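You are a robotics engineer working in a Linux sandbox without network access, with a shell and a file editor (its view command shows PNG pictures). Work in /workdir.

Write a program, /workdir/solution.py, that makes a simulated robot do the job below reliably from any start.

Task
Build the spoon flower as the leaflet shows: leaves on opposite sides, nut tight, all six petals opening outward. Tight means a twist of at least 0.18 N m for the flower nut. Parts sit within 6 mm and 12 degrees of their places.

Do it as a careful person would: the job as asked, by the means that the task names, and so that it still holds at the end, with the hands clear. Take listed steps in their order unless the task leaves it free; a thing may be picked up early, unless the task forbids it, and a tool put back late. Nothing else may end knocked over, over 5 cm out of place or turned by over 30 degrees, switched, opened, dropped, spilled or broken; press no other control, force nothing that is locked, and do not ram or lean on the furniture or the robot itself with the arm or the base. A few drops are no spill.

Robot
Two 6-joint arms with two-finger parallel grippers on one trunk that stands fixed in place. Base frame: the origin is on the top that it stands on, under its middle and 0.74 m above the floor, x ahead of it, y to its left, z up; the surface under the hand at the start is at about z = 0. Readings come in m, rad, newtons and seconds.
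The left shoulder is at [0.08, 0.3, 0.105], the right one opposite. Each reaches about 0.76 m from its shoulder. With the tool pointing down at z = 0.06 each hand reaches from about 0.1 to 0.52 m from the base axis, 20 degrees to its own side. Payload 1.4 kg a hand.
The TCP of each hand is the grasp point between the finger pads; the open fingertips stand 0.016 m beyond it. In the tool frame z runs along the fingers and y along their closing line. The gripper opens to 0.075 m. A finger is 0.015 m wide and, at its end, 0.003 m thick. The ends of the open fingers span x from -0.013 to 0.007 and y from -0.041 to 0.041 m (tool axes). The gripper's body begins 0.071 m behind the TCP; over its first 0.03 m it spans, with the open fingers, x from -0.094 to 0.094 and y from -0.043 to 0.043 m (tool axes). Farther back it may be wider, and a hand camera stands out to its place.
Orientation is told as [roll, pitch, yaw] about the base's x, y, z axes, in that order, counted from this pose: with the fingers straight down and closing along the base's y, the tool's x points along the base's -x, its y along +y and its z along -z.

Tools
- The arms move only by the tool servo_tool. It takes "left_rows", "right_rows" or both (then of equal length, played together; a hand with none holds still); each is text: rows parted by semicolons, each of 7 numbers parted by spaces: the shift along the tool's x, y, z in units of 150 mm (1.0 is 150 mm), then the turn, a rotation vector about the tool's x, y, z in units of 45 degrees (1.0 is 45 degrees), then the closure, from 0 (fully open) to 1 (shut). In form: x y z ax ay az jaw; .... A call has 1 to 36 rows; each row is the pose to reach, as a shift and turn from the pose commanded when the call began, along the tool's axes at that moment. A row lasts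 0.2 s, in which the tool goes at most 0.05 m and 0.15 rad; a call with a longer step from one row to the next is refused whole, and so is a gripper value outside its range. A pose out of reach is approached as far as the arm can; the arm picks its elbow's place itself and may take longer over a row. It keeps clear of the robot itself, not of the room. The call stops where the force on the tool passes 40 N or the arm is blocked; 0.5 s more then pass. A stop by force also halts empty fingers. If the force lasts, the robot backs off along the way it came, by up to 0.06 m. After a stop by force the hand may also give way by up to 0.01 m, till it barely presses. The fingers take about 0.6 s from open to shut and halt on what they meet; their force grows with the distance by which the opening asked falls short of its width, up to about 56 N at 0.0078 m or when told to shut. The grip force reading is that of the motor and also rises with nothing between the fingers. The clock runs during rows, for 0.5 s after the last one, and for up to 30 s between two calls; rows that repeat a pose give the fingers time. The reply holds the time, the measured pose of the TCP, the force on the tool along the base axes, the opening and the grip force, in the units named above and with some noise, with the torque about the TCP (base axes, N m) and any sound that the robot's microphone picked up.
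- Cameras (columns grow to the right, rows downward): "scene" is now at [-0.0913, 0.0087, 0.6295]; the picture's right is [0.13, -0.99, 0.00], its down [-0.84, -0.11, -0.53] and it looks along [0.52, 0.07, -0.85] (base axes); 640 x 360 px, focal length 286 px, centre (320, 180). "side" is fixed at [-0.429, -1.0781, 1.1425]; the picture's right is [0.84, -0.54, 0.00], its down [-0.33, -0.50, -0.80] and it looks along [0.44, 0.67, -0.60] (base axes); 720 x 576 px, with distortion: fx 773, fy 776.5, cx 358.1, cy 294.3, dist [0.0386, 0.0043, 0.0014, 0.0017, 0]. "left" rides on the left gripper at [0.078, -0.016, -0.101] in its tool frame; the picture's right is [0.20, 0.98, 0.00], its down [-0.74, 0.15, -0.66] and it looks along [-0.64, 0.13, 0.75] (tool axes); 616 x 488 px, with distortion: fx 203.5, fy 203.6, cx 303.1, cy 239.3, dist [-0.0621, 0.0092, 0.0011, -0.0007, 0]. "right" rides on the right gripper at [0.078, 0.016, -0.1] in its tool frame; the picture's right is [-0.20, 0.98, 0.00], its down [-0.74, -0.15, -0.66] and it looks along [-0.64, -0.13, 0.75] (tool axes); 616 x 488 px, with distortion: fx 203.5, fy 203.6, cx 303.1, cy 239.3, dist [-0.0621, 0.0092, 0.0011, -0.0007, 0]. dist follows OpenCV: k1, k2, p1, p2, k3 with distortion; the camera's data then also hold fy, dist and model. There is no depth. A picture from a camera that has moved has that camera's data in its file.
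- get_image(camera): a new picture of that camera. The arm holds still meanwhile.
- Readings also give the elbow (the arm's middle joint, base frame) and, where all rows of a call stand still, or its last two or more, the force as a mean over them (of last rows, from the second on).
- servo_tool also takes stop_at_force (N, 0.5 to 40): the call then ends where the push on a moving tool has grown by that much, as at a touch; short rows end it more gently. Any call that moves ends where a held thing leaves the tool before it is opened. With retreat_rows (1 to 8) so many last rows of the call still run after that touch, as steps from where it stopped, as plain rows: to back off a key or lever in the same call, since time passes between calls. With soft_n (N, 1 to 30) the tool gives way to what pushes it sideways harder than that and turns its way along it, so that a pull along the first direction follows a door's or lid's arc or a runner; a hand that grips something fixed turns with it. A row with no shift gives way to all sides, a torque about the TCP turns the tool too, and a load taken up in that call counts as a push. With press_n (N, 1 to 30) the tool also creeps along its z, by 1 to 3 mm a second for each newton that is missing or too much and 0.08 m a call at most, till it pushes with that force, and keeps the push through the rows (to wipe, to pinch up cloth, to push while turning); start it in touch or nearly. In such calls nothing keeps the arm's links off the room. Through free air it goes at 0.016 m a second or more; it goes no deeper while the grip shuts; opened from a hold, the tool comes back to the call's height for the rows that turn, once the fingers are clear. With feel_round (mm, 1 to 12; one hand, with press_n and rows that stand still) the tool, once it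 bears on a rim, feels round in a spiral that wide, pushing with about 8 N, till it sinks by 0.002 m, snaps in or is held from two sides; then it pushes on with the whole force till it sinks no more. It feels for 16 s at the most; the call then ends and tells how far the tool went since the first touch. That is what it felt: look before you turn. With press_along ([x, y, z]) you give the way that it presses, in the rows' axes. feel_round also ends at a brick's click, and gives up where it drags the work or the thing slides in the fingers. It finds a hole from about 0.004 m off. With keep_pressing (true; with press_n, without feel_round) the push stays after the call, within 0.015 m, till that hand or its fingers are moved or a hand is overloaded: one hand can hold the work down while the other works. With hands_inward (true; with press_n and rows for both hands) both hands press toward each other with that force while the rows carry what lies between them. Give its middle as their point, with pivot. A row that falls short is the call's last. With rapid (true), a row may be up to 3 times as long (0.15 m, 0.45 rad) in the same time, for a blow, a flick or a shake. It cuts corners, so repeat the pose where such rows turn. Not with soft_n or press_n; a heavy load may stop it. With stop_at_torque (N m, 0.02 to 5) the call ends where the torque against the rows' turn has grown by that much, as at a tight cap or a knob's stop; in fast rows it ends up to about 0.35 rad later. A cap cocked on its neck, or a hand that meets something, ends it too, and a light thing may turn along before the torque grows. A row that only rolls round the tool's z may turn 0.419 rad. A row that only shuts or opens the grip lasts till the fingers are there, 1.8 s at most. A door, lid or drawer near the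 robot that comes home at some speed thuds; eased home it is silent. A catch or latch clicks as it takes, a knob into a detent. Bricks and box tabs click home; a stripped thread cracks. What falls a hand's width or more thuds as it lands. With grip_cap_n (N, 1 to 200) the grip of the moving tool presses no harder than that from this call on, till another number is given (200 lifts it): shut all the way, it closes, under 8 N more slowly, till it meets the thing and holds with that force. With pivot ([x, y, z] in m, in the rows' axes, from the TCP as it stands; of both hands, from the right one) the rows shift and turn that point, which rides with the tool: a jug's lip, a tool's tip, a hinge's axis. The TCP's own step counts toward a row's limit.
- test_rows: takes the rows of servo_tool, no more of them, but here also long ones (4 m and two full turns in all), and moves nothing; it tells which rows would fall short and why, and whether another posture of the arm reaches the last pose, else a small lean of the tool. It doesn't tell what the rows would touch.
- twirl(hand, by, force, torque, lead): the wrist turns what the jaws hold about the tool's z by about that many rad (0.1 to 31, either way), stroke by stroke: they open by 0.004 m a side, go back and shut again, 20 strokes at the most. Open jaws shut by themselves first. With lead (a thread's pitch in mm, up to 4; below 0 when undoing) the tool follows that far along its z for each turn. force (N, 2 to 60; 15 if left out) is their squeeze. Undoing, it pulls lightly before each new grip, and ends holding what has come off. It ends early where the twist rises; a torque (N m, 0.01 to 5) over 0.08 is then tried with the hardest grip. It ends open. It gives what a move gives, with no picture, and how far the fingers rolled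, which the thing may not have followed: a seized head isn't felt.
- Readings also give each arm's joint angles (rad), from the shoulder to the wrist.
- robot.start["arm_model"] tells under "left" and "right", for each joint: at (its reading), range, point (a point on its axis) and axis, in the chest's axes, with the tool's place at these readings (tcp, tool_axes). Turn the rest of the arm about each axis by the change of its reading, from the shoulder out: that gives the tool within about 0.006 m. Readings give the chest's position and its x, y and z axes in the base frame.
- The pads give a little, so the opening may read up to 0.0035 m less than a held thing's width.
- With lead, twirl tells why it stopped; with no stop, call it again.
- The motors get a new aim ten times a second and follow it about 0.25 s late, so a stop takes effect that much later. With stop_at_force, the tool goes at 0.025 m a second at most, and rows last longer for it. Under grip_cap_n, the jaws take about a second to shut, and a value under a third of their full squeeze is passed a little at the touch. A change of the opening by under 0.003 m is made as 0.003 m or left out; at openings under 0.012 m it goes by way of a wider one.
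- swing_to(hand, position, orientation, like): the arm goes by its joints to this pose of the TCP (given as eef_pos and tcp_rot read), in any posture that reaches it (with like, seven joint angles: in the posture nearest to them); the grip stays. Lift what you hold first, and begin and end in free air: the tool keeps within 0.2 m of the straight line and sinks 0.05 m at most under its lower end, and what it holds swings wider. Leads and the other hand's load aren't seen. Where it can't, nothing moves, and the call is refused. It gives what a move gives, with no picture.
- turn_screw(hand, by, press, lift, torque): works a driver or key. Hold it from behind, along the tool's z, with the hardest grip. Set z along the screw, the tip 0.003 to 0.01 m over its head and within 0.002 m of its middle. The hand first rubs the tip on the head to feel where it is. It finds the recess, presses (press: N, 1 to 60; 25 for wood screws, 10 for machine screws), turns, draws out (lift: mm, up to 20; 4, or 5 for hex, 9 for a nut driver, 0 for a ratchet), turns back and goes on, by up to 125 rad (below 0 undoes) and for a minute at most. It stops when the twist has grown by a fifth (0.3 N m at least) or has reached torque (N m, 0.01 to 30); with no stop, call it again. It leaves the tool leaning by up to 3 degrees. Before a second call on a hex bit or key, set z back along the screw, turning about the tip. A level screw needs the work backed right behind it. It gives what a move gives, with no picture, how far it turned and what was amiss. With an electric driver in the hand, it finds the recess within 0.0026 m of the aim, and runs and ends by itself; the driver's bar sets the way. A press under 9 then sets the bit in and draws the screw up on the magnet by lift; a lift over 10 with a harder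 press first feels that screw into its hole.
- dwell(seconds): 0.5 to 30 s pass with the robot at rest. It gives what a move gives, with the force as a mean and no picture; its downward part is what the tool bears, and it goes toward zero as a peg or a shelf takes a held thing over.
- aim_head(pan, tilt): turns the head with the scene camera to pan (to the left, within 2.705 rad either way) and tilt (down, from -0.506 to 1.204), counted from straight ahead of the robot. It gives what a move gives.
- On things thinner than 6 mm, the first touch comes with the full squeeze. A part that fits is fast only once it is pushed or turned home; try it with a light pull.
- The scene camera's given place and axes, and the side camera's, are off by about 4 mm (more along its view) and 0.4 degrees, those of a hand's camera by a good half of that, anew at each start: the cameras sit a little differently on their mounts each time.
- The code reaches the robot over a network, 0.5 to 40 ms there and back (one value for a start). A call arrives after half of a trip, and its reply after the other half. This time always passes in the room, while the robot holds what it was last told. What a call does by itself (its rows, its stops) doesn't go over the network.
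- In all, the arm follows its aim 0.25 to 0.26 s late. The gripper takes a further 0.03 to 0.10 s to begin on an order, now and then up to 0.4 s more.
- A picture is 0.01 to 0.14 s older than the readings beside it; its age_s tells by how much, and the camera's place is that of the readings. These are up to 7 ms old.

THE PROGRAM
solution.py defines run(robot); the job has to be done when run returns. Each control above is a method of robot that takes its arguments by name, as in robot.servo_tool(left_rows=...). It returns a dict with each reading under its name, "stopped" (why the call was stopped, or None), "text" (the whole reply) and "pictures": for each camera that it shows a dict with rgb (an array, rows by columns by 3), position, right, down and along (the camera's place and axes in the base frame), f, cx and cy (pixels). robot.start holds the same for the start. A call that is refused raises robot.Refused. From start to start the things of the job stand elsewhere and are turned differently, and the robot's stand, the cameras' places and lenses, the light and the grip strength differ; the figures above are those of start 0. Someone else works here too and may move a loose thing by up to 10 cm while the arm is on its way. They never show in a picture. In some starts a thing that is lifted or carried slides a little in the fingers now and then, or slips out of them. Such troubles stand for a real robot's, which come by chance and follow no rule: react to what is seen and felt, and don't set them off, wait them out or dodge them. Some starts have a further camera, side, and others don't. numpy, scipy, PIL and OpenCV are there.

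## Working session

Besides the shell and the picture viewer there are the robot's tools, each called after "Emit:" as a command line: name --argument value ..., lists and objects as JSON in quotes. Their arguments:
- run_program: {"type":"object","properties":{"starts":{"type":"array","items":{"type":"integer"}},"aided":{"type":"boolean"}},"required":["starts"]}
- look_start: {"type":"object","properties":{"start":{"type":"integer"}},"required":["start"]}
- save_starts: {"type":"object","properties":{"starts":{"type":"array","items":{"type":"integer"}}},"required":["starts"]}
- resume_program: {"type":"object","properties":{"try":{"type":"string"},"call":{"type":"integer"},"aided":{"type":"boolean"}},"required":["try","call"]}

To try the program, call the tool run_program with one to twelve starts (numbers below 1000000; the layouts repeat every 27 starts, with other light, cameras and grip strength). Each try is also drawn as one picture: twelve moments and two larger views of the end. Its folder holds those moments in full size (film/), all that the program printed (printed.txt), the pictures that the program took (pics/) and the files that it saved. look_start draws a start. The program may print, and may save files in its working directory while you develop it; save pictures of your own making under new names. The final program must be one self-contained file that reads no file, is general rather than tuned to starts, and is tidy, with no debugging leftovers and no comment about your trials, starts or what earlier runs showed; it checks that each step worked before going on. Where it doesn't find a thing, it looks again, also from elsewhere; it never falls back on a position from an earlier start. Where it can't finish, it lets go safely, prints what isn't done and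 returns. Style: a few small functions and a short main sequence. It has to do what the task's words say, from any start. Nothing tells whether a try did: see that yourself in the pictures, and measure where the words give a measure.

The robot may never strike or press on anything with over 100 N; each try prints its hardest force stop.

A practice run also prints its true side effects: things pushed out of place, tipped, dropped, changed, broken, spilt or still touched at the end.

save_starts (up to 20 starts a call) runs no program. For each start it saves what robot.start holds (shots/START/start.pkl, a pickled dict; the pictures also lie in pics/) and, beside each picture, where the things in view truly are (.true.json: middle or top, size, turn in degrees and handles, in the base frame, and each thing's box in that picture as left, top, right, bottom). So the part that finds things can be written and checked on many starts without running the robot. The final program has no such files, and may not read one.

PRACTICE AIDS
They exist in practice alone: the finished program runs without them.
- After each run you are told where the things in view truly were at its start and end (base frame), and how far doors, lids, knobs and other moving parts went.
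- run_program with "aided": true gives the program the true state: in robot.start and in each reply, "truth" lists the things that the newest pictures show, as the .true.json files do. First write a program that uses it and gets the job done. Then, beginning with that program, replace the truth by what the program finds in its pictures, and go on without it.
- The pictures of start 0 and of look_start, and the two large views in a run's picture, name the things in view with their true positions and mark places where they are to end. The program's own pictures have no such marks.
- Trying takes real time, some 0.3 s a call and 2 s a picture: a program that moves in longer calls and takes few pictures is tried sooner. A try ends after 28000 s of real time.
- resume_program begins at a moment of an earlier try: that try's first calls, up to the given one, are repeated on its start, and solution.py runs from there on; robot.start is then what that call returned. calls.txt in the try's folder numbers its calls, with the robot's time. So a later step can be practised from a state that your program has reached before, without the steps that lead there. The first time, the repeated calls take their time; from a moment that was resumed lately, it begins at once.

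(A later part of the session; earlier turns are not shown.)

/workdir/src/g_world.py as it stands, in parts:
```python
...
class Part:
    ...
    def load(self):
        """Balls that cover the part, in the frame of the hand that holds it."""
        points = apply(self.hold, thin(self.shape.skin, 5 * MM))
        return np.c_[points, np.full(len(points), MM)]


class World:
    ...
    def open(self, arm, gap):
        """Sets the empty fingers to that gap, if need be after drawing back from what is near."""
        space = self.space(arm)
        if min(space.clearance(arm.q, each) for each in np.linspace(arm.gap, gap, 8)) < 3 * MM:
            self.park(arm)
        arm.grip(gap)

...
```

```bash
cd /workdir; grep -vE "closer|press|measure|enter" runs/050_start13/log.txt | cut -c1-210
```

```text
   63 c68 v23    tour 22 57
   78 c68 v23    fixtures 15
  136 c102 v34    tour 11 40
  170 c108 v36      near holder 0.53 err 2
  170 c108 v36    found holder [0.53] 30
  222 c118 v38      near petal 0.58 err 1
  222 c118 v38    found petal [0.72 0.7  0.66 0.63 0.63 0.58] 53
  232 c118 v38    found leaf [0.81 0.79] 10
  240 c118 v38    found sleeve [0.79 0.76 0.71] 8
  242 c118 v38    found disc [0.72] 2
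  247 c118 v38    found nut [0.82] 5
  283 c135 v42 SURVEY stand [358.59  95.88  -0.07] yaw -94 ho53/1/0 pe72/1/1 pe70/1/0 pe66/1/1 pe63/1/1 pe63/2/0 pe58/1/0 le81/1/-0 le79/2/-0 sl79/2/0 sl76/2/0 sl71/1/0 di72/1/0 nu82/1/0 278
  290 c135 v42   better place right 2
  290 c135 v42   take right disc [491.95  72.08   4.  ] tilt 40 rel 40 merit -7.6
  308 c153 v43    closed [72 71] gap 30.6 moved [-0.91 -0.04  0.09 -0.07  0.09  0.28] miss [ 0.46 -0.   -0.3 ]
  310 c154 v43   put right [232.25  17.69   0.  ]
  321 c163 v43 MOUNT 0 sleeve
  322 c163 v43   take left sleeve [ 318.65 -175.06   28.6 ] tilt 45 rel 45 merit 11.6
  338 c181 v44    closed [70 70] gap 15.3 moved [-0.84 -0.36  0.1  -0.06 -0.14  2.59] miss [ 1.48 -0.    0.51]
  434 c258 v56   lowered [-1.01  0.91 54.24  0.04 -0.03  0.19] [1.7 1.4 1.4 1.7 2.3 1.9 2.4 0.8 1.7 2.7 3.5 2.5 1.6 2.4 4.3 2.4 4.3 4.3 3.8 1.8 4.  6.9 4.6 5.5 3.5]
  444 c266 v58   confirm 0 True [62 61 63 61 61 62 63 62] [-0.    0.    0.    0.    0.    3.47] true-seen [ 0.  -1.  -0.5] yaw -120.0/46 tilt 0/0.0
  444 c266 v58   mounted 123
  444 c266 v58 MOUNT 1 leaf
  445 c266 v58   better place right 1
  445 c266 v58   take right leaf [131.35  37.27  11.86] tilt 12 rel 25 merit 5.3
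  459 c283 v59    closed [69 69] gap 17.4 moved [-0.79 -1.01 -0.2  -0.22 -0.04 -0.13] miss [-0.09 -0.    1.1 ]
  460 c284 v59   put right [159.93  34.6    3.08]
  469 c291 v59   take left leaf [120.06  55.08  11.55] tilt 16 rel 30 merit 8.8
  484 c307 v60    closed [53 76] gap 17.4 moved [ 1.3   1.88  0.88  0.17  0.15 -0.34] miss [0.29 0.   0.97]
  564 c372 v76   lowered [ 0.24  0.42 48.6  -0.02  0.01 -0.08] [-1.5 -0.7 -1.   0.2 -0.4  0.6  0.8 -0.2  1.2  0.9  2.2  0.6]
  574 c381 v78   confirm 1 True [62 62 62 62 62 62 62 62] [0.   0.   0.   0.   0.   4.26] true-seen [ 2.87 -1.5  -1.56] yaw -90.0/-94 tilt 4/0.0
  574 c381 v78   mounted 130
  574 c381 v78 MOUNT 2 sleeve
  575 c381 v78   take left sleeve [186.02 -60.01  18.65] tilt 45 rel 45 merit 11.6
  588 c395 v79    closed [68 68] gap 15.3 moved [ 0.07 -0.5   0.12 -0.08 -0.02  5.78] miss [0.79 0.   0.42]
  692 c475 v91   lowered [ 0.81  0.83  6.27  0.28 -0.25  0.08] [1.3 3.  1.3 1.5 0.7 1.8 2.7 2.2 0.5 2.3 2.4 1.8 3.7 3.7 2.3 4.9 3.7 3.8 5.4 4.1 3.1 4.1 5.7 4.  4.4]
  703 c484 v93   confirm 2 True [72 70 70 68 68 71 68 70] [0.   0.   0.   0.   0.   4.35] true-seen [0.  0.  0.5] yaw -37.0/66 tilt 2/0.0
  703 c484 v93   mounted 129
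  703 c484 v93 MOUNT 3 leaf
  704 c484 v93   better place left 1
  704 c484 v93   take left leaf [354.05 -76.57  23.71] tilt 37 rel 50 merit -3.9
  722 c502 v94    closed [74 74] gap 17.4 moved [-0.44 -0.76 -0.35  0.02 -0.14 -0.1 ] miss [ 0.53  0.   -0.14]
  723 c503 v94   put left [118.19 -97.03   3.08]
  731 c511 v94   take left leaf [159.13 -81.73  11.55] tilt 43 rel 25 merit 6.8
  744 c528 v95    closed [51 61] gap 17.4 moved [-1.21 -0.61  0.06  0.03 -0.01 -0.6 ] miss [0.53 0.   0.62]
  795 c567 v101   lowered [ 0.34  0.13  4.75 -0.07 -0.11 -0.08] [-0.7  0.7  0.8 -0.4  2.5  1.7  0.7  0.5  0.4  2.2  2.5  0.9  1.4]
  807 c577 v103   confirm 3 True [67 67 68 50 67 68 67 67] [0.   0.   0.   0.   0.   4.06] true-seen [-2.87  1.5  -1.56] yaw 90.0/86 tilt 3/0.0
  807 c577 v103   mounted 104
  807 c577 v103 MOUNT 4 sleeve
  808 c577 v103   take left sleeve [442.37 -28.88  28.52] tilt 45 rel 45 merit 11.6
  826 c597 v104    closed [68 68] gap 15.6 moved [-0.83  0.14  0.62 -0.08 -0.13 -3.09] miss [-0.96 -0.   -0.31]
  886 c649 v116   lowered [ 0.29 -0.38  1.04  0.25  0.14  0.04] [-0.   0.8  2.7  1.9  2.2  1.   2.   2.   1.9  1.6  2.2  1.7  2.3]
  896 c658 v118   confirm 4 True [71 60 72 71 72 71 72 69] [ 0.    0.    0.    0.    0.   13.16] true-seen [ 0.   0.  -0.5] yaw -44.0/-94 tilt 2/0.0
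  896 c658 v118   mounted 88
  896 c658 v118 MOUNT 5 holder
  896 c658 v118   take left holder [ 476.81 -117.27   19.25] tilt 40 rel 40 merit 11.2
  910 c677 v119    closed [53 53] gap 48.0 moved [-0.03  0.53  0.27 -0.21 -0.04 -0.32] miss [ 0.82 -0.    1.59]
 1188 c903 v191   lowered [ 0.31 -1.18  1.15 -0.05 -0.03 -0.1 ] [ 0.2 -0.   0.6  2.4  1.4  2.2]
 1202 c915 v193   confirm 5 True [59 59 57 59 60 58 59 59] [-0.    0.    0.    0.    0.    0.69] true-seen [ 0.    0.   -0.65] yaw -93.0/-34 tilt 1/0.0
 1202 c915 v193   mounted 306
 1202 c915 v193 MOUNT 6 disc
 1202 c915 v193   take left disc [232.42  19.35   4.  ] tilt 25 rel 25 merit 7.9
 1215 c929 v194    closed [71 73] gap 30.0 moved [ 0.37  0.15  0.26 -0.18  0.02 -0.26] miss [ 0.87 -0.    0.51]
 1248 c954 v200   lowered [ 0.07  0.04  0.74 -0.05 -0.16 -0.06] [ 0.7 -0.   2.1]
 1261 c964 v202   confirm 6 True [57 59 62 60 59 58 57 58] [ 0.   -0.    0.    0.    0.   -8.52] true-seen [ 0.   0.  -0.5] yaw 21.0/26 tilt 1/0.0
 1261 c964 v202   mounted 59
 1261 c964 v202 MOUNT 7 nut
 1261 c964 v202   take left nut [ 159.41 -126.52   13.43] tilt 30 rel 30 merit 12.0
 1280 c979 v203    closed [87 87] gap 24.6 moved [-0.3   0.26  0.13 -0.    0.03  1.88] miss [-0.09 -0.   -0.25]
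 1339 c1022 v215   lowered [ 0.08  0.06  0.91  0.06  0.16 -0.02] [2.6]
 1348 c1030 v217   confirm 7 True [79 78 77 77 80 77 79 77] [ 0.    0.    0.    0.    0.   -1.12] true-seen [ 0.   0.  -0.5] yaw 52.0/166 tilt 0/0.0
 1348 c1030 v217   mounted 87
 1348 c1030 v217 TIGHTEN
 1649 c1191 v217    firm 30 0.281 0.6/6 0.7/7 0.6/3 0.8/2 1.4/17 1.7/18 1.7/19 1.7/27 1.9/27 2.3/29
 1660 c1200 v219   confirm 7 True [72 70 73 73 72 73 72 71] [0.   0.   0.   0.   0.   1.45] true-seen [ 0.   0.  -0.5] yaw 27.0/-94 tilt 0/0.0
 1671 c1208 v221   confirm 5 True [54 54 53 53 54 54 54 54] [ 0.   -0.    0.    0.    0.   -4.12] true-seen [ 0.    0.   -0.65] yaw -98.0/-34 tilt 0/0.0
 1671 c1208 v221   tight 323
 1671 c1208 v221 MOUNT 8 petal
 1671 c1208 v221   take left petal [139.3  139.82   3.04] tilt 4 rel 60 merit 10.2
 1683 c1222 v222    closed [59 59] gap 34.2 moved [ 0.4   0.23  0.54  0.35 -0.05 -0.14] miss [0.52 0.   0.23]
 1707 c1236 v226   inspect [54 53 48 52 53 45 54 55 55] hold [-0.3  0.3 -1.7  3.9 -0.3  0. ] true-seen [ 0.91 -0.25 -1.88] yaw -56.0/-56 tilt 33/33.4 23
 1709 c1237 v226 STOP servo_tool None {'left_contact_force': [-0.8, 0.6, -4.0], 'left_wrist_torque': [-0.05, -0.11, 0.0], 'left_finger_force': 56.8, 'left hand out of reach, approached as far as the arm can': '
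 1710 c1238 v226 FAILED in bring the left arm stopped: out of reach ['bring', 'move', 'follow', 'travel', '_shook', 'send'] [] []
 1710 c1238 v226   put left [242.03 101.83  -0.43]
 1778 c1314 v248    tour 22 54
 1789 c1314 v248    fixtures 11
 1842 c1351 v259    tour 11 45
 1876 c1359 v261      near petal 0.59 err 4
 1888 c1366 v263      near petal 0.66 err 2
 1901 c1374 v265      near petal 0.6 err 2
 1918 c1383 v267      near petal 0.48 err 1
 1931 c1391 v269      near petal 0.34 err 419
 1941 c1398 v270      near petal 0.38 err 248
 1952 c1403 v271      near petal 0.3 err 214
 1952 c1403 v271    found petal [0.72 0.67 0.66 0.6  0.59 0.48] 106
 1989 c1421 v275 SURVEY stand [358.97  95.6   -0.12] yaw -96 pe72/1/1 pe67/1/2 pe66/1/0 pe60/1/0 pe59/1/0 pe48/2/2 267
 2017 c1436 v279   confirm 8 False [24 23 23 24 23 23 23 24]  true-seen [  83.69   92.1  -192.41] yaw -88.0/-39 tilt 58/0.0
 2018 c1436 v279 MOUNT 8 petal
 2019 c1436 v279   take left petal [225.07  62.52   2.99] tilt 2 rel 60 merit 11.8
 2037 c1451 v280    closed [58 59] gap 34.2 moved [ 0.11  1.2   0.24  0.62 -0.01 -0.25] miss [0.7  0.   0.45]
 2061 c1465 v284   inspect [56 55 44 55 53 56 55 53 54] hold [ 0.4 -1.  -2.2  0.1  1.  -1. ] true-seen [ 2.82 -1.34  0.18] yaw 6.0/6 tilt 54/54.1 22
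 2123 c1502 v293   lowered [-0.04 -0.28  0.88 -0.   -0.09  0.08] [1.8 2.7 2.3]
 2138 c1515 v295   confirm 8 True [65 65 64 64 65 65 65 65] [ 0.11  0.26 -0.52 -1.55  3.45 -0.28] true-seen [ 2.69 -0.9  -2.41] yaw -37.0/-39 tilt 4/0.0
 2138 c1515 v295   mounted 120
 2138 c1515 v295 MOUNT 9 petal
 2139 c1515 v295   take right petal [196.16 143.77   3.15] tilt 44 rel 102 merit 11.9
 2156 c1529 v296    closed [63 63] gap 5.1 moved [ 0.1  -0.57  0.3   0.13 -0.15 -0.15] miss [1.3  0.   0.39]
 2158 c1530 v296   hand over
 2158 c1530 v296    meeting [229.97  -9.95 230.  ] rel 67 0
 2185 c1547 v297    closed [52 65] gap 6.3 moved [ 1.04  0.48 -2.39 -0.71 -0.1  -1.44] miss [-0.38  0.    1.62]
 2217 c1566 v301   inspect [62 64 62 64 62 64 51 63 64] hold [-1.1  0.  -0.7  5.3  0.7 -1.6] true-seen [ 1.13 -0.82 -1.28] yaw 47.0/45 tilt 39/37.8 31
 2280 c1599 v310   lowered [ 0.09  0.37  0.22 -0.01 -0.02  0.02] [1.3 1.7]
 2295 c1609 v312   confirm 9 True [57 55 58 57 57 58 56 54] [ 0.53 -0.   -0.75  0.16  3.07  2.66] true-seen [-0.45  1.97 -2.41] yaw 83.0/81 tilt 4/0.0
 2295 c1609 v312   mounted 157
 2295 c1609 v312 MOUNT 10 petal
 2298 c1609 v312   better place left 2
 2298 c1609 v312   take left petal [493.09 340.68  11.37] tilt 10 rel 40 merit 6.5
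 2315 c1625 v313    closed [59 60] gap 34.2 moved [-0.68  0.62 -0.42  0.09  0.08  0.36] miss [1.18 0.   1.42]
 2316 c1626 v313   put left [190.12  -3.71   0.38]
 2329 c1633 v313   take right petal [208.82  35.81   3.16] tilt 14 rel 72 merit 8.5
 2346 c1648 v314    closed [53 63] gap 5.4 moved [-1.34  0.66 -3.08  0.59 -0.11 -0.37] miss [1.39 0.   0.6 ]
 2348 c1649 v314   hand over
 2348 c1649 v314    meeting [134.7  -72.07  54.93] rel 45 0
 2377 c1665 v315    closed [68 68] gap 6.3 moved [ 1.25 -1.07 -2.77 -1.71 -0.46 -3.81] miss [ 0.34 -0.   -0.43]
 2404 c1681 v319   inspect [64 64 64 63 63 64 63 64 63] hold [-2.  -0.2  1.3 -3.1  0.4  0.9] true-seen [ 2.1  -1.02 -0.81] yaw -115.0/-116 tilt 74/74.5 25
 2544 c1742 v335   lowered [ 0.16 -0.04 -0.13  0.2   0.   -0.03] [-0.   1.3]
 2564 c1750 v336   confirm 10 True [37 26 46 40 34 35 32 34] [ 0.26 -0.32 -0.23  3.81  1.16  9.11] true-seen [-2.24 -1.07 -2.41] yaw -157.0/-159 tilt 4/0.0
 2564 c1750 v336   mounted 269
 2564 c1750 v336 MOUNT 11 petal
 2566 c1750 v336   better place left 1
 2566 c1750 v336   take left petal [482.87 219.22  13.11] tilt 26 rel 84 merit 6.9
 2584 c1768 v337    closed [73 73] gap 5.1 moved [ 0.26 -0.11  0.79  0.27  0.04 -0.14] miss [-0.55  0.    0.49]
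 2586 c1769 v337   put left [184.56  74.06   0.38]
 2600 c1777 v337   take left petal [170.02  33.76   3.16] tilt 2 rel 60 merit 11.4
 2610 c1789 v338    closed [41 56] gap 34.2 moved [-0.14  2.15 -1.   -0.57 -0.33  0.57] miss [-0.12  0.    1.84]
 2631 c1803 v342   inspect [57 57 57 56 50 52 58 57 47] hold [ 0.8  0.4 -0.7 -0.7  1.4  0.1] true-seen [ 0.97 -0.47 -2.49] yaw -32.0/-32 tilt 39/39.8 20
 2716 c1868 v363   lowered [ 0.34  1.09 -1.08  0.25 -0.34  0.17] [4.1 0.4]
 2728 c1878 v365   confirm 11 True [64 64 65 64 65 64 64 64] [-0.23  0.45 -0.24 -0.57  3.99  1.06] true-seen [ 1.24  2.07 -2.41] yaw 22.0/21 tilt 4/0.0
 2728 c1878 v365   mounted 164
 2728 c1878 v365 MOUNT 12 petal
 2730 c1878 v365   better place left 1
 2730 c1878 v365   take left petal [475.58 160.55   2.34] tilt 37 rel 96 merit 6.9
 2745 c1893 v366    closed [33 27] gap 5.1 moved [ 0.15  0.08  0.6  -0.15 -0.12  0.01] miss [ 0.21  0.   -0.78]
 2747 c1894 v366   put left [167.78  96.96   0.38]
 2766 c1902 v366   take right petal [207.59  84.07   3.16] tilt 32 rel 90 merit 11.5
 2782 c1920 v367    closed [67 69] gap 5.1 moved [ 0.35 -0.21  0.95  0.17  0.03 -0.2 ] miss [ 0.28  0.   -1.26]
 2784 c1921 v367   hand over
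 2784 c1921 v367    meeting [367.41 -64.72 290.57] rel 36 0
 2818 c1940 v368    closed [78 78] gap 34.2 moved [-0.73  0.93  0.75  0.28  1.   -0.89] miss [ 0.97  0.   -0.08]
 2845 c1957 v372   inspect [61 62 61 62 62 62 62 62 62] hold [-0.4  0.2 -1.2 -0.  -0.8  1.4] true-seen [ 1.5  -1.28 -1.02] yaw 136.0/136 tilt 20/19.5 25
 2907 c1998 v384   lowered [ 0.37  0.31 -0.19  0.05 -0.1   0.13] [1.6 1.2]
 2917 c2007 v386   confirm 12 True [53 55 52 48 56 56 57 56] [ 0.51 -0.72 -0.47 -0.22  3.87 -0.49] true-seen [-2.69  0.9  -2.41] yaw 143.0/141 tilt 4/0.0
 2917 c2007 v386   mounted 188
 2917 c2007 v386 MOUNT 13 petal
 2918 c2007 v386   better place left 1
 2918 c2007 v386   take left petal [334.51 243.6   13.7 ] tilt 7 rel 56 merit 6.3
 2934 c2023 v387    closed [65 65] gap 34.2 moved [-0.19  1.53 -0.06  0.65  0.12 -0.34] miss [ 1.13 -0.   -0.14]
 2936 c2024 v387   put left [229.74  13.5    0.38]
 2948 c2034 v387   take right petal [194.3  -13.22   3.16] tilt 28 rel 30 merit 8.5
 2963 c2052 v388    closed [27 51] gap 4.8 moved [-2.54  1.91 -2.72  1.36  0.15 -0.95] miss [ 1.18 -0.    0.75]
 2964 c2053 v388   hand over
 2965 c2053 v388    meeting [268.35  64.75 123.53] rel 76 0
 2986 c2069 v389    closed [60 69] gap 6.3 moved [-0.71 -0.69 -1.92 -1.07  0.09 -1.06] miss [-0.28  0.    0.85]
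 3009 c2085 v393   inspect [57 51 58 57 50 56 57 57 58] hold [ 0.1  1.6  0.4 -1.8  0.4  2.9] true-seen [ 1.64 -0.78 -0.68] yaw 170.0/169 tilt 23/23.8 21
 3052 c2115 v402   lowered [ 2.03 -0.23  0.74  0.13 -0.47 -0.11] [4.  2.5]
 3068 c2129 v404   confirm 13 True [56 54 58 62 56 53 49 56] [-0.26 -0.27  0.68  0.08  4.91  1.14] true-seen [-0.55 -1.97 -2.41] yaw -97.0/-99 tilt 4/0.0
 3068 c2129 v404   mounted 151
 3078 c2137 v406   confirm 8 True [66 66 64 66 64 63 65 66] [-0.87  0.43  0.76  2.61  0.74  2.03] true-seen [-0.88 -0.32 -0.57] yaw -38.0/-39 tilt 4/3.8
 3086 c2144 v408   confirm 9 True [62 64 62 63 64 64 60 64] [-0.19  0.2   0.57  0.1   1.24 -1.09] true-seen [ 0.04 -0.66 -0.51] yaw 82.0/84 tilt 4/3.1
 3098 c2154 v410   confirm 10 True [49 54 53 54 54 55 54 51] [-0.4   0.81 -0.44 -2.8   2.65 -7.57] true-seen [-1.51 -0.27 -1.78] yaw -158.0/-150 tilt 4/4.0
 3109 c2163 v412   confirm 11 True [61 63 64 64 63 63 64 64] [ 0.02 -0.08  0.43 -0.18  0.31 -0.65] true-seen [-0.53  0.07 -0.64] yaw 22.0/22 tilt 4/4.0
 3121 c2173 v414   confirm 12 True [61 60 58 60 60 61 60 60] [-0.4  -0.77 -0.01 -1.47  0.02  0.35] true-seen [-0.81 -1.61 -0.47] yaw 142.0/141 tilt 4/3.9
 3124 c2176 v414 END [0, 1, 2, 3, 4, 5, 6, 7, 8, 9, 10, 11, 12, 13] True cpu 412
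```

```bash
cd /workdir; grep -vE "closer|press|measure|enter|lowered|mounted" runs/050_start25/log.txt | cut -c1-200 | head -120
```

```text
   66 c71 v24    tour 23 60
   84 c71 v24    fixtures 18
  143 c106 v35    tour 11 42
  186 c114 v37      near holder 0.54 err 4
  186 c114 v37    found holder [0.54] 39
  230 c120 v39      near petal 0.54 err 1
  253 c135 v41      near petal 0.35 err 518
  261 c140 v43      near petal 0.32 err 169
  277 c149 v45      near petal 0.33 err 514
  286 c156 v47      near petal 0.23 err 45
  286 c156 v47    found petal [0.72 0.67 0.65 0.62 0.54] 100
  292 c156 v47    found leaf [0.78 0.72] 6
  299 c156 v47    found sleeve [0.76 0.75 0.72] 7
  300 c156 v47    found disc [0.7] 1
  309 c156 v47    found nut [0.84] 9
  345 c193 v58    tour 11 36
  372 c202 v60      near petal 0.33 err 513
  383 c210 v62      near petal 0.33 err 168
  403 c222 v64      near petal 0.35 err 512
  403 c222 v64    found petal [0.72 0.67 0.65 0.62 0.54] 54
  433 c254 v75    tour 11 30
  456 c260 v76 STOP servo_tool None {'left_contact_force': [-1.7, -2.7, 3.4], 'left_wrist_torque': [0.03, -0.08, -0.02], 'left_finger_force': 0.0, 'left hand out of reach, approached as far as the arm
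  457 c261 v76      near petal 0.26 err 167
  458 c262 v76 STOP servo_tool None {'left_contact_force': [-0.9, -2.5, 3.5], 'left_wrist_torque': [0.08, -0.1, -0.06], 'left_finger_force': 0.0, 'right_contact_force': [-0.6, -0.4, 0.7], 'right_wrist
  465 c268 v77      near petal 0.33 err 507
  478 c278 v79      near petal 0.26 err 512
  478 c278 v79    found petal [0.72 0.67 0.65 0.62 0.54] 42
  515 c295 v83 SURVEY stand [358.42  93.96  -0.07] yaw -93 ho54/1/0 pe72/1/0 pe67/2/-1 pe65/1/-0 pe62/1/-0 pe54/2/1 le78/0/-0 le72/1/-0 sl76/1/0 sl75/0/0 sl72/0/0 di70/1/0 nu84/0/0 510
  515 c295 v83 MISSING petal 1
  518 c295 v83 MOUNT 0 sleeve
  519 c295 v83   take left sleeve [ 83.71 112.03  18.54] tilt 45 rel 45 merit 11.6
  532 c306 v84    closed [70 70] gap 15.8 moved [ 0.22 -0.57 -0.11  0.01  0.08  7.1 ] miss [1.27 0.   0.96]
  620 c378 v92   confirm 0 True [63 57 62 61 64 63 63 63] [ 0.   -0.    0.    0.    0.   -3.66] true-seen [ 0.   1.  -0.5] yaw 132.0/87 tilt 0/0.0
  620 c378 v92 MOUNT 1 leaf
  621 c378 v92   better place right 1
  621 c378 v92   take right leaf [ 432.34 -152.28   21.98] tilt 29 rel 45 merit 6.1
  635 c395 v93    closed [69 69] gap 17.5 moved [ 1.14  0.81  0.71  0.32 -0.07 -0.68] miss [ 0.21 -0.    0.04]
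  636 c396 v93   put right [ 181.06 -101.49    3.08]
  649 c404 v93   take left leaf [ 138.71 -102.49   11.55] tilt 16 rel 30 merit 8.8
  663 c421 v94    closed [31 80] gap 17.2 moved [ 0.58  1.62  0.36 -0.09 -0.07  0.36] miss [ 0.89  0.   -0.02]
  743 c487 v108   confirm 1 True [61 61 61 61 61 61 61 60] [0.   0.   0.   0.   0.   5.89] true-seen [ 4.23 -0.45 -1.56] yaw -88.0/-93 tilt 2/0.0
  743 c487 v108 MOUNT 2 sleeve
  744 c487 v108   take left sleeve [139.17  71.23  18.33] tilt 45 rel 45 merit 11.6
  756 c501 v109    closed [72 71] gap 15.8 moved [-0.1   1.18  0.2   0.08 -0.17 -4.73] miss [0.48 0.   1.47]
  828 c562 v119   confirm 2 True [68 65 68 68 66 68 66 66] [-0.   -0.    0.    0.    0.    7.12] true-seen [0.  0.  0.5] yaw -68.0/-73 tilt 2/0.0
  828 c562 v119 MOUNT 3 leaf
  829 c562 v119   better place right 1
  829 c562 v119   take right leaf [194.61 144.11  11.57] tilt 10 rel 20 merit 5.2
  843 c580 v120    closed [70 71] gap 17.5 moved [-1.   -0.92 -0.37 -0.07  0.22  0.14] miss [-0.9   0.   -2.19]
  844 c581 v120   put right [202.53  43.44   3.08]
  851 c588 v120   take left leaf [177.47  81.87  11.55] tilt 48 rel 30 merit 7.7
  864 c604 v121    closed [51 56] gap 17.2 moved [-0.8  -0.37  0.22 -0.02  0.2   0.05] miss [0.33 0.   0.54]
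  928 c653 v129   confirm 3 True [62 62 60 63 64 59 41 60] [ 0.   -0.    0.    0.    0.    0.96] true-seen [-0.23  0.45 -1.56] yaw 88.0/87 tilt 2/0.0
  928 c653 v129 MOUNT 4 sleeve
  929 c653 v129   take left sleeve [302.23 -24.11  28.39] tilt 45 rel 45 merit 11.6
  942 c669 v130    closed [68 68] gap 15.2 moved [-0.44  0.38  0.13  0.01  0.11  1.74] miss [-0.4   0.   -0.19]
 1070 c753 v136 FAILED in lower the sleeve sticks ['lower'] [] [ 0.1  0.3  4.2  6.6 -2.7  5.7 -2.6  6.7 -2.1  5.1  6.9 -2.1  6.5 -1.4  2.6  5.5  7.  -2.8  6.5  1.6  4.   6.5 -1.8  6.4 -3.2  2.7  3.5  
 1095 c769 v140   inspect [81 82 81 81 82 82 82 82 82] hold [ 2.4  0.3 -2.4 -4.9 -0.4 -2.8] true-seen [ 0.44  0.05 -2.11] yaw 36.0/107 tilt 17/16.2 22
 1138 c807 v148   confirm 4 True [61 61 60 60 60 61 60 60] [ 0.   -0.    0.    0.    0.    3.21] true-seen [ 0.   0.  -0.5] yaw 16.0/87 tilt 2/0.0
 1138 c807 v148 MOUNT 5 holder
 1138 c807 v148   take left holder [ 312.51 -253.3     9.32] tilt 40 rel 40 merit 11.2
 1144 c814 v149 FAILED in close_on the holder is no longer where it was ['close_on'] [3 4] []
 1194 c880 v171    tour 22 47
 1207 c880 v171    fixtures 13
 1253 c917 v182    tour 11 39
 1279 c922 v184      near holder 0.5 err 3
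 1293 c933 v186      near holder 0.24 err 548
 1293 c933 v186    found holder [0.5] 36
 1320 c939 v188      near petal 0.57 err 2
 1329 c945 v190      near petal 0.56 err 3
 1339 c954 v192      near petal 0.28 err 510
 1355 c967 v194      near petal 0.33 err 509
 1365 c972 v196      near petal 0.33 err 698
 1376 c980 v198      near petal 0.33 err 569
 1377 c980 v198    found petal [0.71 0.69 0.63 0.57 0.56] 84
 1378 c980 v198    found disc [0.66] 1
 1386 c980 v198    found nut [0.82] 9
 1421 c1016 v209    tour 11 34
 1453 c1025 v211      near petal 0.31 err 573
 1466 c1032 v213      near petal 0.32 err 671
 1466 c1032 v213    found petal [0.71 0.69 0.63 0.57 0.56] 41
 1496 c1066 v224    tour 11 31
 1520 c1071 v226      near petal 0.32 err 683
 1520 c1071 v226    found petal [0.71 0.69 0.63 0.57 0.56] 20
 1560 c1090 v230 SURVEY stand [360.93  94.13  -0.41] yaw -85 ho50/1/0 pe71/2/0 pe69/2/-1 pe63/2/-1 pe57/1/0 pe56/2/0 di66/2/0 nu82/1/0 414
 1560 c1090 v230 MISSING petal 1
 1585 c1103 v234   confirm 5 False [21 21 21 21 21 21 21 20]  true-seen [-134.   -302.   -152.65] yaw -37.0/-85 tilt 0/0.0
 1586 c1103 v234 MOUNT 5 holder
 1587 c1103 v234   take left holder [ 224.09 -208.39    9.79] tilt 25 rel 25 merit 12.0
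 1608 c1121 v235    closed [50 50] gap 47.9 moved [-0.35  1.04  1.07  0.01 -0.07  0.11] miss [-0.32  0.    0.28]
 1672 c1163 v243   confirm 5 True [41 40 40 40 40 42 42 41] [0.   0.   0.   0.   0.   0.02] true-seen [ 0.    0.   -0.65] yaw -25.0/-85 tilt 0/0.0
 1672 c1163 v243 MOUNT 6 disc
 1674 c1163 v243   better place right 1
 1674 c1163 v243   take right disc [ 517.03 -216.15    5.36] tilt 10 rel 10 merit 6.0
 1687 c1178 v244    closed [67 71] gap 30.7 moved [ 0.35 -1.37  0.5  -0.08 -0.08  1.04] miss [0.37 0.   0.84]
 1689 c1179 v244   put right [179.59  43.89   0.  ]
 1697 c1185 v244   take left disc [179.97  47.1    4.  ] tilt 25 rel 25 merit 8.0
 1711 c1200 v245    closed [67 66] gap 28.7 moved [-0.15 -1.68  0.14 -0.18 -0.08 -0.11] miss [ 0.3  -0.    0.78]
 1758 c1238 v253   confirm 6 True [57 57 58 59 57 58 55 57] [-0.    0.    0.    0.    0.   -1.24] true-seen [ 0.   0.  -0.5] yaw 114.0/-45 tilt 0/0.0
 1758 c1238 v253 MOUNT 7 nut
 1759 c1238 v253   take left nut [460.57  93.88  13.51] tilt 30 rel 30 merit 12.0
 1773 c1254 v254    closed [86 86] gap 24.8 moved [ 0.64 -0.24  0.22  0.02 -0.12  0.07] miss [-0.2  -0.   -0.03]
 1933 c1350 v284   confirm 7 True [69 70 70 70 69 70 70 70] [0.   0.   0.   0.   0.   2.06] true-seen [ 0.   0.  -0.5] yaw -127.0/-65 tilt 0/0.0
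 1933 c1350 v284 TIGHTEN
 2211 c1499 v284    firm 30 0.28 0.6/4 0.5/4 0.5/6 0.7/4 1.5/15 1.6/18 1.5/23 1.9/22 2.1/24
 2224 c1510 v286   confirm 7 True [73 73 73 74 73 72 73 73] [0.   0.   0.   0.   0.   1.17] true-seen [ 0.   0.  -0.5] yaw -150.0/-85 tilt 0/0.0
 2234 c1517 v288   confirm 5 True [49 50 48 48 49 50 49 50] [ 0.    0.    0.    0.    0.   -4.48] true-seen [ 0.    0.   -0.65] yaw -29.0/-85 tilt 0/0.0
 2234 c1517 v288   tight 300
 2234 c1517 v288 MOUNT 8 petal
 2234 c1517 v288   take left petal [428.64 383.07   3.2 ] tilt 10 rel 48 merit 7.9
 2247 c1531 v289    closed [57 57] gap 34.0 moved [-0.47 -0.22 -0.49  0.15  0.11 -0.38] miss [ 1.18 -0.    0.92]
 2271 c1547 v293   inspect [52 51 49 53 49 51 48 52 52] hold [-1.1  0.4 -0.1  2.2 -0.8  1. ] true-seen [ 2.99  0.96 -1.67] yaw -7.0/-8 tilt 90/90.5 23
 2352 c1594 v304   confirm 8 True [31 55 38 56 37 38 55 54] [-0.94 -0.69 -1.29 -0.1   4.95 -0.86] true-seen [ 0.66 -2.46 -2.41] yaw -89.0/-90 tilt 4/0.0
 2352 c1594 v304 MOUNT 9 petal
 2353 c1594 v304   better place left 1
 2353 c1594 v304   take left petal [449.83 283.4   13.38] tilt 38 rel 96 merit 7.8
 2366 c1607 v305    closed [74 75] gap 5.0 moved [ 0.55  0.03  1.25  0.54 -0.2  -0.2 ] miss [1.28 0.   0.92]
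 2368 c1608 v305   put left [157.41 -37.74   0.38]
 2390 c1616 v305   take left petal [124.58 -66.69   3.16] tilt 6 rel 64 merit 11.2
 2400 c1627 v306    closed [58 57] gap 34.0 moved [-0.26  1.82 -0.99  0.81 -0.15 -0.28] miss [ 0.7  0.  -0.1]
```

View /workdir/runs/050_start8/film.png

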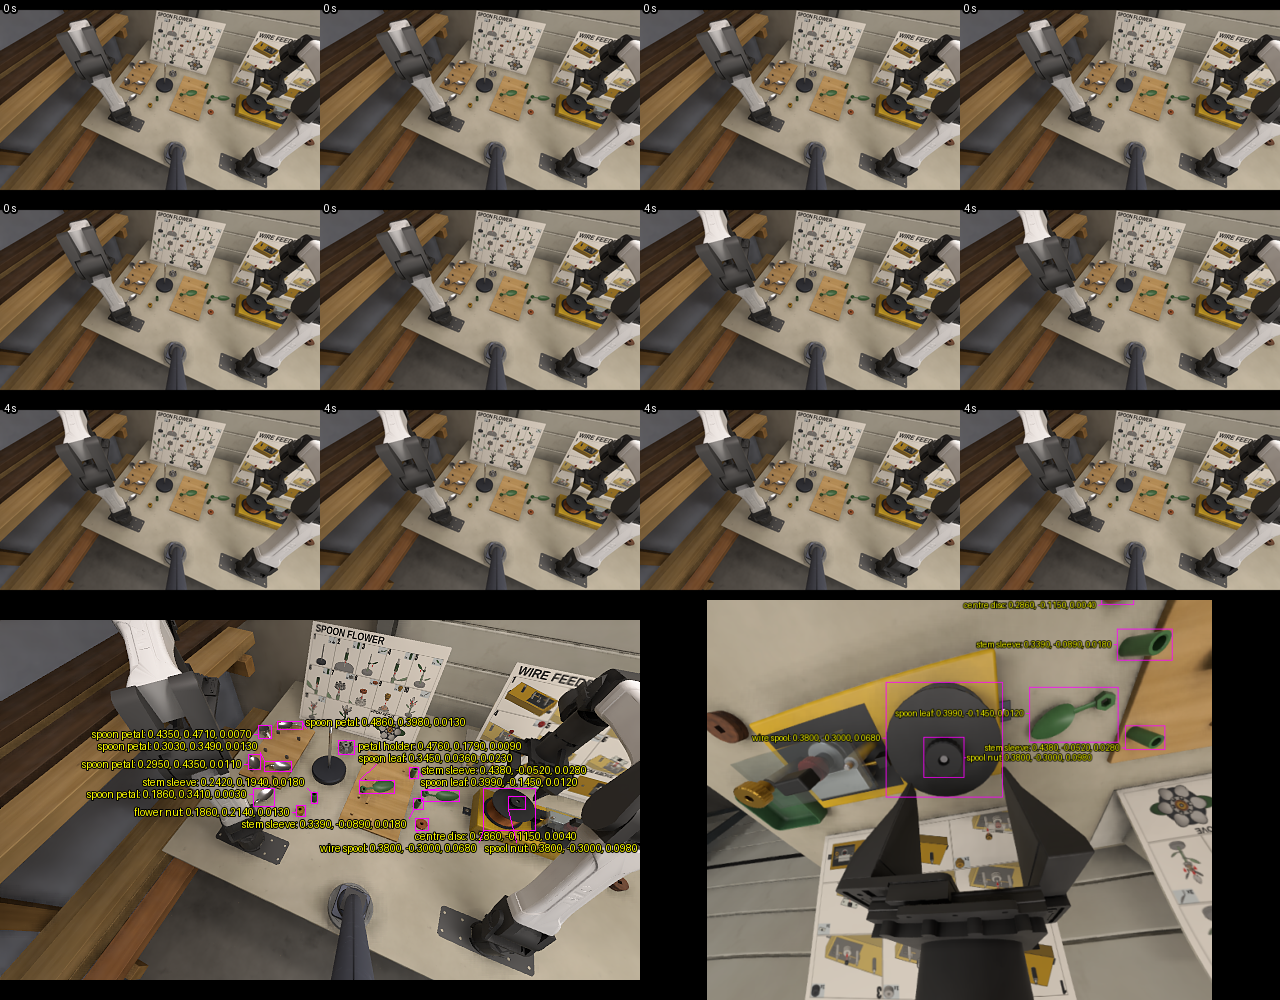

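```bash
cd /workdir; grep -vE "closer|press|measure|enter|lowered|mounted" runs/050_start25/log.txt | cut -c1-200 | tail -n +121 | grep -vE "near|found|tour|fixtures"; python3 - <<'E'
import pickle,numpy as np
np.set_printoptions(precision=2,suppress=True,linewidth=200)
for s in range(27):
    S=pickle.load(open(f'/workdir/shots/{s}/start.pkl','rb')); print(s,np.array(S['left_eef_pos']),np.array(S['left_joint angles'])[[0,1,3,4,5,6]],np.array(S['right_eef_pos']),np.array(S['right_joint angles'])[[0,1,3,4,5,6]])
E
```

```text
 2431 c1639 v309   inspect [68 69 67 68 68 68 68 68 67] hold [ 1.2  0.2 -1.5  0.7  0.6 -0.7] true-seen [ 2.83 -0.1  -0.27] yaw -83.0/-82 tilt 32/31.8 29
 2457 c1653 v312 STOP servo_tool None {'left_contact_force': [-2.0, 3.4, -1.9], 'left_wrist_torque': [0.04, -0.04, 0.0], 'left_finger_force': 57.7, 'left hand out of reach, approached as far as the ar
 2498 c1676 v316   inspect [55 54 55 54 55 55 51 55 54] hold [ 1.5  0.8 -1.7  0.6  0.9  0.1] true-seen [ 2.28  1.45 -0.67] yaw -65.0/-65 tilt 45/45.1 39
 2610 c1747 v336   confirm 9 True [51 51 33 50 50 50 50 48] [-1.39  0.95  0.79 -1.61  4.38 -1.17] true-seen [2.2  1.94 0.59] yaw 31.0/30 tilt 5/0.0
 2610 c1747 v336 MOUNT 10 petal
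 2611 c1747 v336   better place left 1
 2611 c1747 v336   take left petal [494.24 158.53   3.73] tilt 38 rel 96 merit 7.8
 2627 c1763 v337    closed [62 62] gap 5.0 moved [ 0.09 -0.56  0.06  0.41 -0.07 -0.09] miss [-0.16  0.   -0.24]
 2628 c1764 v337   put left [177.86  12.5    0.38]
 2645 c1772 v337   take right petal [144.59 -15.75   3.16] tilt 8 rel 66 merit 10.3
 2662 c1790 v338    closed [53 54] gap 5.0 moved [ 0.4   1.91  0.68  0.93  0.15 -0.63] miss [-0.65 -0.    1.17]
 2664 c1791 v338   hand over
 2664 c1791 v338    meeting [259.27  -3.49  76.31] rel 28 0
 2690 c1809 v339    closed [60 59] gap 34.3 moved [-0.77 -0.83  0.25  0.53 -0.9   2.19] miss [1.45 0.   0.11]
 2721 c1829 v343   inspect [60 59 61 61 61 61 60 58 53] hold [ 1.6  0.8 -0.3  0.5 -1.6  3.2] true-seen [ 4.38  0.81 -0.67] yaw -146.0/-145 tilt 55/54.9 30
 2951 c1970 v386   confirm 10 False [26 27 28 26 27 27 28 27]  true-seen [ -2.86   0.52 -10.41] yaw 151.0/150 tilt 19/0.0
 2951 c1970 v386 FAILED in mount the petal is not in its place ['mount'] [] []
 3330 c2219 v454 SURVEY stand [358.55  95.47  -0.6 ] yaw -96 pe69/1/0 pe63/1/-0 pe50/1/-0 374
 3330 c2219 v454 MISSING petal 1
 3363 c2236 v458   confirm 10 False [25 25 26 24 24 26 23 27]  true-seen [ -7.42  -5.98 -10.41] yaw 151.0/139 tilt 19/0.0
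 3363 c2236 v458 MOUNT 10 petal
 3365 c2236 v458   better place left 1
 3365 c2236 v458   take left petal [243.6  361.21   6.81] tilt 6 rel 72 merit 5.8
 3378 c2249 v459    closed [60 60] gap 5.0 moved [ 0.2  -0.57  0.76 -0.49 -0.01  0.23] miss [-0.72  0.    0.73]
 3380 c2250 v459   put left [173.75  35.93   0.38]
 3393 c2258 v459   take right petal [208.08  60.96   3.16] tilt 20 rel 78 merit 10.9
 3407 c2274 v460    closed [69 70] gap 5.0 moved [ 0.44 -1.69  0.8   0.08 -0.15  0.03] miss [0.19 0.   1.06]
 3408 c2275 v460   hand over
 3409 c2275 v460    meeting [237.55 -48.02 126.39] rel 24 0
 3432 c2290 v461    closed [75 76] gap 34.3 moved [ 0.27  1.74 -0.64  0.35 -0.45  0.57] miss [-0.04  0.    0.26]
 3458 c2303 v464   inspect [61 61 62 61 59 60 61 61 61] hold [-0.2 -0.2 -0.1 -0.3 -1.7 -0.6] true-seen [ 0.68  0.94 -2.07] yaw 180.0/-179 tilt 37/37.0 24
 4084 c2683 v576   inspect [62 62 62 58 62 62 62 57 62] hold [-0.4 -1.9 -1.5 -0.4  1.2  1.7] true-seen [ 1.62  0.8  -2.12] yaw -177.0/-178 tilt 18/16.6 25
 4605 c3039 v685   inspect [56 55 55 55 54 56 56 55 54] hold [ 0.1 -0.6  0.2  1.   0.5 -2.4] true-seen [ 0.91  0.31 -0.82] yaw 65.0/65 tilt 76/74.7 20
 4605 c3039 v685   put left [147.87 -14.14   0.66]
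 4993 c3323 v762 SURVEY stand [359.41  95.2   -0.49] yaw -98 pe70/2/-0 pe66/1/-1 pe62/1/0 375
 4993 c3323 v762 MISSING petal 1
 5020 c3338 v766   confirm 10 False [21 21 22 22 22 21 21 21]  true-seen [-0.38 -0.07 12.59] yaw 139.0/137 tilt 0/0.0
 5020 c3338 v766 END [0, 1, 2, 3, 4, 5, 6, 7, 8, 9] True cpu 905
0 [0.4  0.29 0.12] [0.01 0.43 1.33 1.38 1.56 0.01] [ 0.4  -0.29  0.13] [0.01 0.44 1.28 1.42 1.56 0.02]
1 [0.16 0.54 0.12] [-1.03  0.04  1.82  1.3   1.58 -1.02] [ 0.4  -0.29  0.13] [0.01 0.44 1.29 1.42 1.56 0.01]
2 [0.4  0.29 0.12] [0.01 0.43 1.32 1.4  1.56 0.01] [ 0.4  -0.29  0.13] [0.01 0.44 1.29 1.42 1.56 0.01]
3 [0.4  0.29 0.12] [0.01 0.43 1.33 1.38 1.56 0.01] [ 0.4  -0.29  0.12] [0.01 0.44 1.28 1.42 1.56 0.02]
4 [0.16 0.54 0.12] [-1.03  0.04  1.82  1.3   1.58 -1.02] [ 0.4  -0.29  0.13] [0.01 0.44 1.29 1.42 1.56 0.02]
5 [0.4  0.29 0.12] [0.01 0.43 1.31 1.4  1.56 0.02] [ 0.4  -0.29  0.13] [0.01 0.44 1.28 1.42 1.56 0.01]
6 [0.4  0.29 0.12] [0.01 0.43 1.31 1.41 1.56 0.01] [ 0.4  -0.29  0.13] [ 0.01  0.43  1.29  1.43  1.56 -0.01]
7 [0.4  0.29 0.11] [0.01 0.43 1.34 1.37 1.56 0.02] [ 0.4  -0.29  0.13] [0.01 0.44 1.29 1.43 1.56 0.01]
8 [0.21 0.51 0.12] [-0.84  0.07  1.78  1.3   1.57 -0.84] [ 0.4  -0.29  0.13] [0.01 0.44 1.28 1.43 1.56 0.01]
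9 [0.4  0.29 0.12] [0.01 0.43 1.33 1.38 1.56 0.01] [ 0.4  -0.29  0.12] [0.01 0.44 1.29 1.42 1.56 0.02]
10 [0.4  0.29 0.12] [0.01 0.43 1.33 1.39 1.56 0.01] [ 0.4  -0.29  0.13] [0.01 0.44 1.28 1.43 1.56 0.01]
11 [0.19 0.63 0.12] [-1.09  0.35  1.43  1.32  1.58 -1.07] [ 0.4  -0.29  0.13] [0.01 0.44 1.29 1.42 1.56 0.01]
12 [0.4  0.29 0.12] [0.01 0.43 1.33 1.38 1.56 0.01] [ 0.4  -0.29  0.12] [0.01 0.44 1.29 1.42 1.56 0.01]
13 [0.4  0.29 0.12] [0.01 0.43 1.33 1.38 1.56 0.01] [ 0.4  -0.29  0.12] [0.01 0.44 1.29 1.42 1.56 0.01]
14 [0.4  0.29 0.13] [0.01 0.43 1.3  1.41 1.56 0.01] [ 0.4  -0.29  0.13] [0.01 0.44 1.28 1.42 1.56 0.01]
15 [0.4  0.29 0.12] [0.01 0.43 1.33 1.39 1.56 0.02] [ 0.4  -0.29  0.13] [0.01 0.44 1.29 1.42 1.56 0.01]
16 [0.4  0.29 0.11] [0.01 0.43 1.36 1.35 1.56 0.02] [ 0.4  -0.29  0.13] [0.01 0.44 1.28 1.42 1.56 0.02]
17 [0.4  0.29 0.12] [0.01 0.43 1.32 1.39 1.56 0.02] [ 0.4  -0.29  0.13] [0.01 0.44 1.28 1.42 1.56 0.01]
18 [0.4  0.29 0.13] [0.01 0.43 1.29 1.42 1.56 0.01] [ 0.4  -0.29  0.13] [ 0.01  0.44  1.28  1.44  1.56 -0.01]
19 [0.4  0.29 0.12] [0.01 0.43 1.32 1.4  1.56 0.01] [ 0.4  -0.29  0.13] [0.01 0.44 1.28 1.42 1.56 0.01]
20 [0.4  0.29 0.11] [0.01 0.43 1.36 1.36 1.56 0.01] [ 0.4  -0.3   0.12] [0.01 0.44 1.28 1.42 1.56 0.01]
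21 [0.19 0.63 0.11] [-1.09  0.39  1.41  1.34  1.58 -1.07] [ 0.4  -0.29  0.13] [0.01 0.44 1.28 1.43 1.56 0.02]
22 [0.07 0.66 0.11] [-1.42  0.34  1.48  1.31  1.57 -1.41] [ 0.4  -0.29  0.13] [0.01 0.44 1.28 1.43 1.56 0.01]
23 [0.4  0.29 0.12] [0.01 0.43 1.32 1.4  1.56 0.02] [ 0.4  -0.29  0.13] [0.01 0.44 1.29 1.42 1.56 0.01]
24 [0.4  0.29 0.12] [0.01 0.43 1.32 1.39 1.56 0.01] [ 0.4  -0.29  0.13] [0.01 0.44 1.28 1.43 1.56 0.01]
25 [0.4  0.29 0.12] [0.01 0.43 1.33 1.38 1.56 0.01] [ 0.4  -0.29  0.12] [0.01 0.44 1.29 1.42 1.56 0.01]
26 [0.4  0.29 0.11] [0.01 0.43 1.35 1.36 1.56 0.01] [ 0.4  -0.29  0.13] [0.01 0.44 1.29 1.42 1.56 0.02]
```

```bash
cd /workdir; grep -h STOP runs/050_*/log.txt | sed 's/.*approached as far as the arm can//' | cut -c1-330; grep -E "measure|press|lowered|enter" runs/050_start25/log.txt | awk '$1>2721 && $1<2951' | cut -c1-220
```

```text
 1634 c1174 v217 STOP servo_tool stopped in row 7 (left hand): the torque grew by the amount asked; the commanded pose is now the measured one {'left_contact_force': [0.2, 0.9, 0.7], 'left_wrist_torque': [0.01, -0.03, -0.19], 'left_finger_force': 16.4, 'right_contact_force': [-0.9, 0.2, 0.3], 'right_wrist_torque': [0.02, -0.01, 
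': 'row 6 (row 6: the arm would meet the other arm; short by 0.014 m and 0.017 rad)', 'right_contact_force': [0.0, -0.5, 0.7], 'right_wrist_torque': [-0.03, 0.01, 0.03], 'right_finger_force': 0.0} [array([-83.56,  17.59,  98.  ,  27.83, -36.57,   1.95]), array([ 21.96,  18.35, 104.75,  77.24,  -5.69, 106.71])]
': 'row 13 (row 13: the arm would meet the other arm; short by 0.01 m and 0.035 rad)', 'right_contact_force': [0.6, -0.1, 0.6], 'right_wrist_torque': [-0.03, 0.0, 0.07], 'right_finger_force': 0.0} [array([-99.98,  -1.73,  35.75,  83.02, -19.24, -65.91]), array([ 65.81,  52.58,  60.12,  -8.38, -53.95,  84.31])]
': 'row 1 (row 1: the arm would meet the other arm; short by 0.014 m and 0.035 rad)'} [array([-86.73, -13.31,  90.27,  79.2 ,   1.51, -69.25]), array([ 65.81,  52.58,  60.12,  -8.38, -53.95,  84.31])]
 2197 c1483 v284 STOP servo_tool stopped in row 7 (left hand): the torque grew by the amount asked; the commanded pose is now the measured one {'left_contact_force': [-0.6, 0.2, 0.6], 'left_wrist_torque': [0.01, -0.04, -0.17], 'left_finger_force': 17.2, 'right_contact_force': [0.2, 0.5, -0.2], 'right_wrist_torque': [0.03, 0.04, 
': 'row 1 (row 1: the arm would meet the other arm; short by 0.007 m and 0.035 rad)', 'right_contact_force': [-1.2, -0.2, -2.3], 'right_wrist_torque': [0.07, 0.03, -0.01], 'right_finger_force': 0.0} [array([-48.37,   9.78,  81.04,  68.28, -60.15, -64.25]), array([  38.88,    3.72,   99.67,   56.52,  -35.64, -106.54])]
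    2 c3 v0 STOP servo_tool stopped in row 9 (left hand): the force on the tool passed its limit at 40 N (the readings are from after the stop); the commanded pose is now the measured one {'left_contact_force': [-0.4, -0.6, 2.2], 'left_wrist_torque': [0.2, -0.06, -0.01], 'left_finger_force': 0.1, 'right_contact_force': [-0.6, 0.
 1324 c967 v135 STOP servo_tool stopped in row 7 (left hand): the torque grew by the amount asked; the commanded pose is now the measured one {'left_contact_force': [0.7, 0.6, 1.1], 'left_wrist_torque': [0.04, 0.01, -0.13], 'left_finger_force': 16.8, 'right_contact_force': [0.5, -0.4, 0.7], 'right_wrist_torque': [0.01, 0.0, 0.03
 2730 c1834 v343   enter [-34.34   1.5   75.16  75.88  -0.59  -5.56]
 2749 c1844 v346    measure [33 37 39 56 49 39 31 49] off [-1.59 -0.95 10.57  0.02 -0.08 -0.03] hold [-1.2  1.1 -0.4  0.   0.1  0. ] true-seen [ 2.23 -1.51 -2.22] yaw 151.0/150 tilt 1/0.1
 2761 c1852 v349    measure [29 34 40 51 47 40 34 56] off [-1.14 -0.12  4.01  0.03 -0.23 -0.03] hold [-1.   0.2  0.3 -0.   0.3  0. ] true-seen [ 1.94 -0.97 -1.71] yaw 151.0/150 tilt 1/0.2
 2774 c1861 v352    measure [29 35 43 52 42 39 30 50] off [ 0.62 -0.2   3.89 -0.07 -0.21  0.13] hold [-0.3 -0.2  0.3  0.   0.1  0. ] true-seen [ 1.51 -0.8  -1.58] yaw 151.0/151 tilt 1/0.2
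 2780 c1864 v352      press 1.5 [-0.3 -0.8  2.7]
 2791 c1870 v355    measure [29 36 42 50 45 44 36 48] off [-0.55  0.75  2.21 -0.    0.92 -0.15] hold [ 0.2  0.2 -0.8 -0.  -0.3 -0. ] true-seen [ 2.53 -0.9  -2.49] yaw 151.0/150 tilt 0/0.9
 2804 c1879 v358    measure [27 34 41 53 48 37 35 52] off [-0.23 -0.06  3.83  0.02 -0.04 -0.03] hold [-0.1  0.2  0.6  0.   0.  -0. ] true-seen [ 1.88 -0.42 -2.46] yaw 151.0/150 tilt 1/0.0
 2810 c1882 v358      press 1.5 [ 1.5 -0.6  1.3]
 2822 c1887 v361    measure [23 36 50 51 39 41 32 48] off [-1.73  0.27  0.37  0.01  0.37  0.02] hold [ 0.1 -0.4 -0.5 -0.   0.1 -0. ] true-seen [ 1.98 -1.51 -1.85] yaw 151.0/150 tilt 0/0.4
 2837 c1897 v364    measure [23 35 49 51 55 40 32 46] off [ 2.73 -0.01  2.83  0.12 -2.01 -0.07] hold [-0.1  0.3  0.1 -0.   2.   0. ] true-seen [ 2.28 -1.26 -2.14] yaw 151.0/150 tilt 1/2.0
 2851 c1907 v367    measure [31 35 44 53 40 39 31 47] off [ 0.63 -0.52  4.82 -0.13  1.33  0.12] hold [ 0.3  0.  -0.5 -0.  -1.2 -0. ] true-seen [ 2.26 -1.56 -2.94] yaw 151.0/151 tilt 2/1.3
 2864 c1916 v370    measure [29 30 43 56 44 42 32 51] off [ 1.72  0.4   4.36  0.01  0.6  -0.05] hold [ 0.5 -0.1 -0.6 -0.  -0.6  0. ] true-seen [ 3.17 -2.2  -2.75] yaw 151.0/150 tilt 1/0.6
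 2870 c1919 v370      press 1.5 [-0.5 -0.5  3.9]
 2883 c1925 v373    measure [34 35 43 51 39 40 37 52] off [ 1.39  0.76  2.58  0.04  0.04 -0.05] hold [-0.1 -0.  -0.1 -0.   0.5  0. ] true-seen [ 2.72 -1.55 -3.18] yaw 151.0/150 tilt 1/0.1
 2895 c1933 v376    measure [28 33 49 55 49 39 35 48] off [-1.    1.31  2.8   0.05 -0.22  0.06] hold [-0.4  0.1  1.2 -0.   0.2 -0. ] true-seen [ 1.78 -0.78 -2.49] yaw 151.0/151 tilt 1/0.2
 2910 c1943 v379    measure [30 36 42 51 46 40 31 48] off [ 0.35  1.    5.12  0.03  0.24 -0.05] hold [-0.2  0.4 -0.5 -0.  -0.3 -0. ] true-seen [ 2.06 -1.89 -2.65] yaw 151.0/150 tilt 1/0.2
 2916 c1946 v379      press 1.5 [ 0.8 -0.3 -0.7]
 2923 c1951 v382    measure [32 32 43 53 47 38 39 48] off [-0.94  1.31 -2.72 -0.1  -0.34  0.13] hold [-0.1 -0.3  0.5 -0.   0.6 -0. ] true-seen [ 1.82 -1.66 -2.01] yaw 151.0/151 tilt 1/0.4
 2927 c1953 v382   lowered [-0.98  1.3   0.77 -0.06  0.45 -0.02] [-0.   1.6]
```

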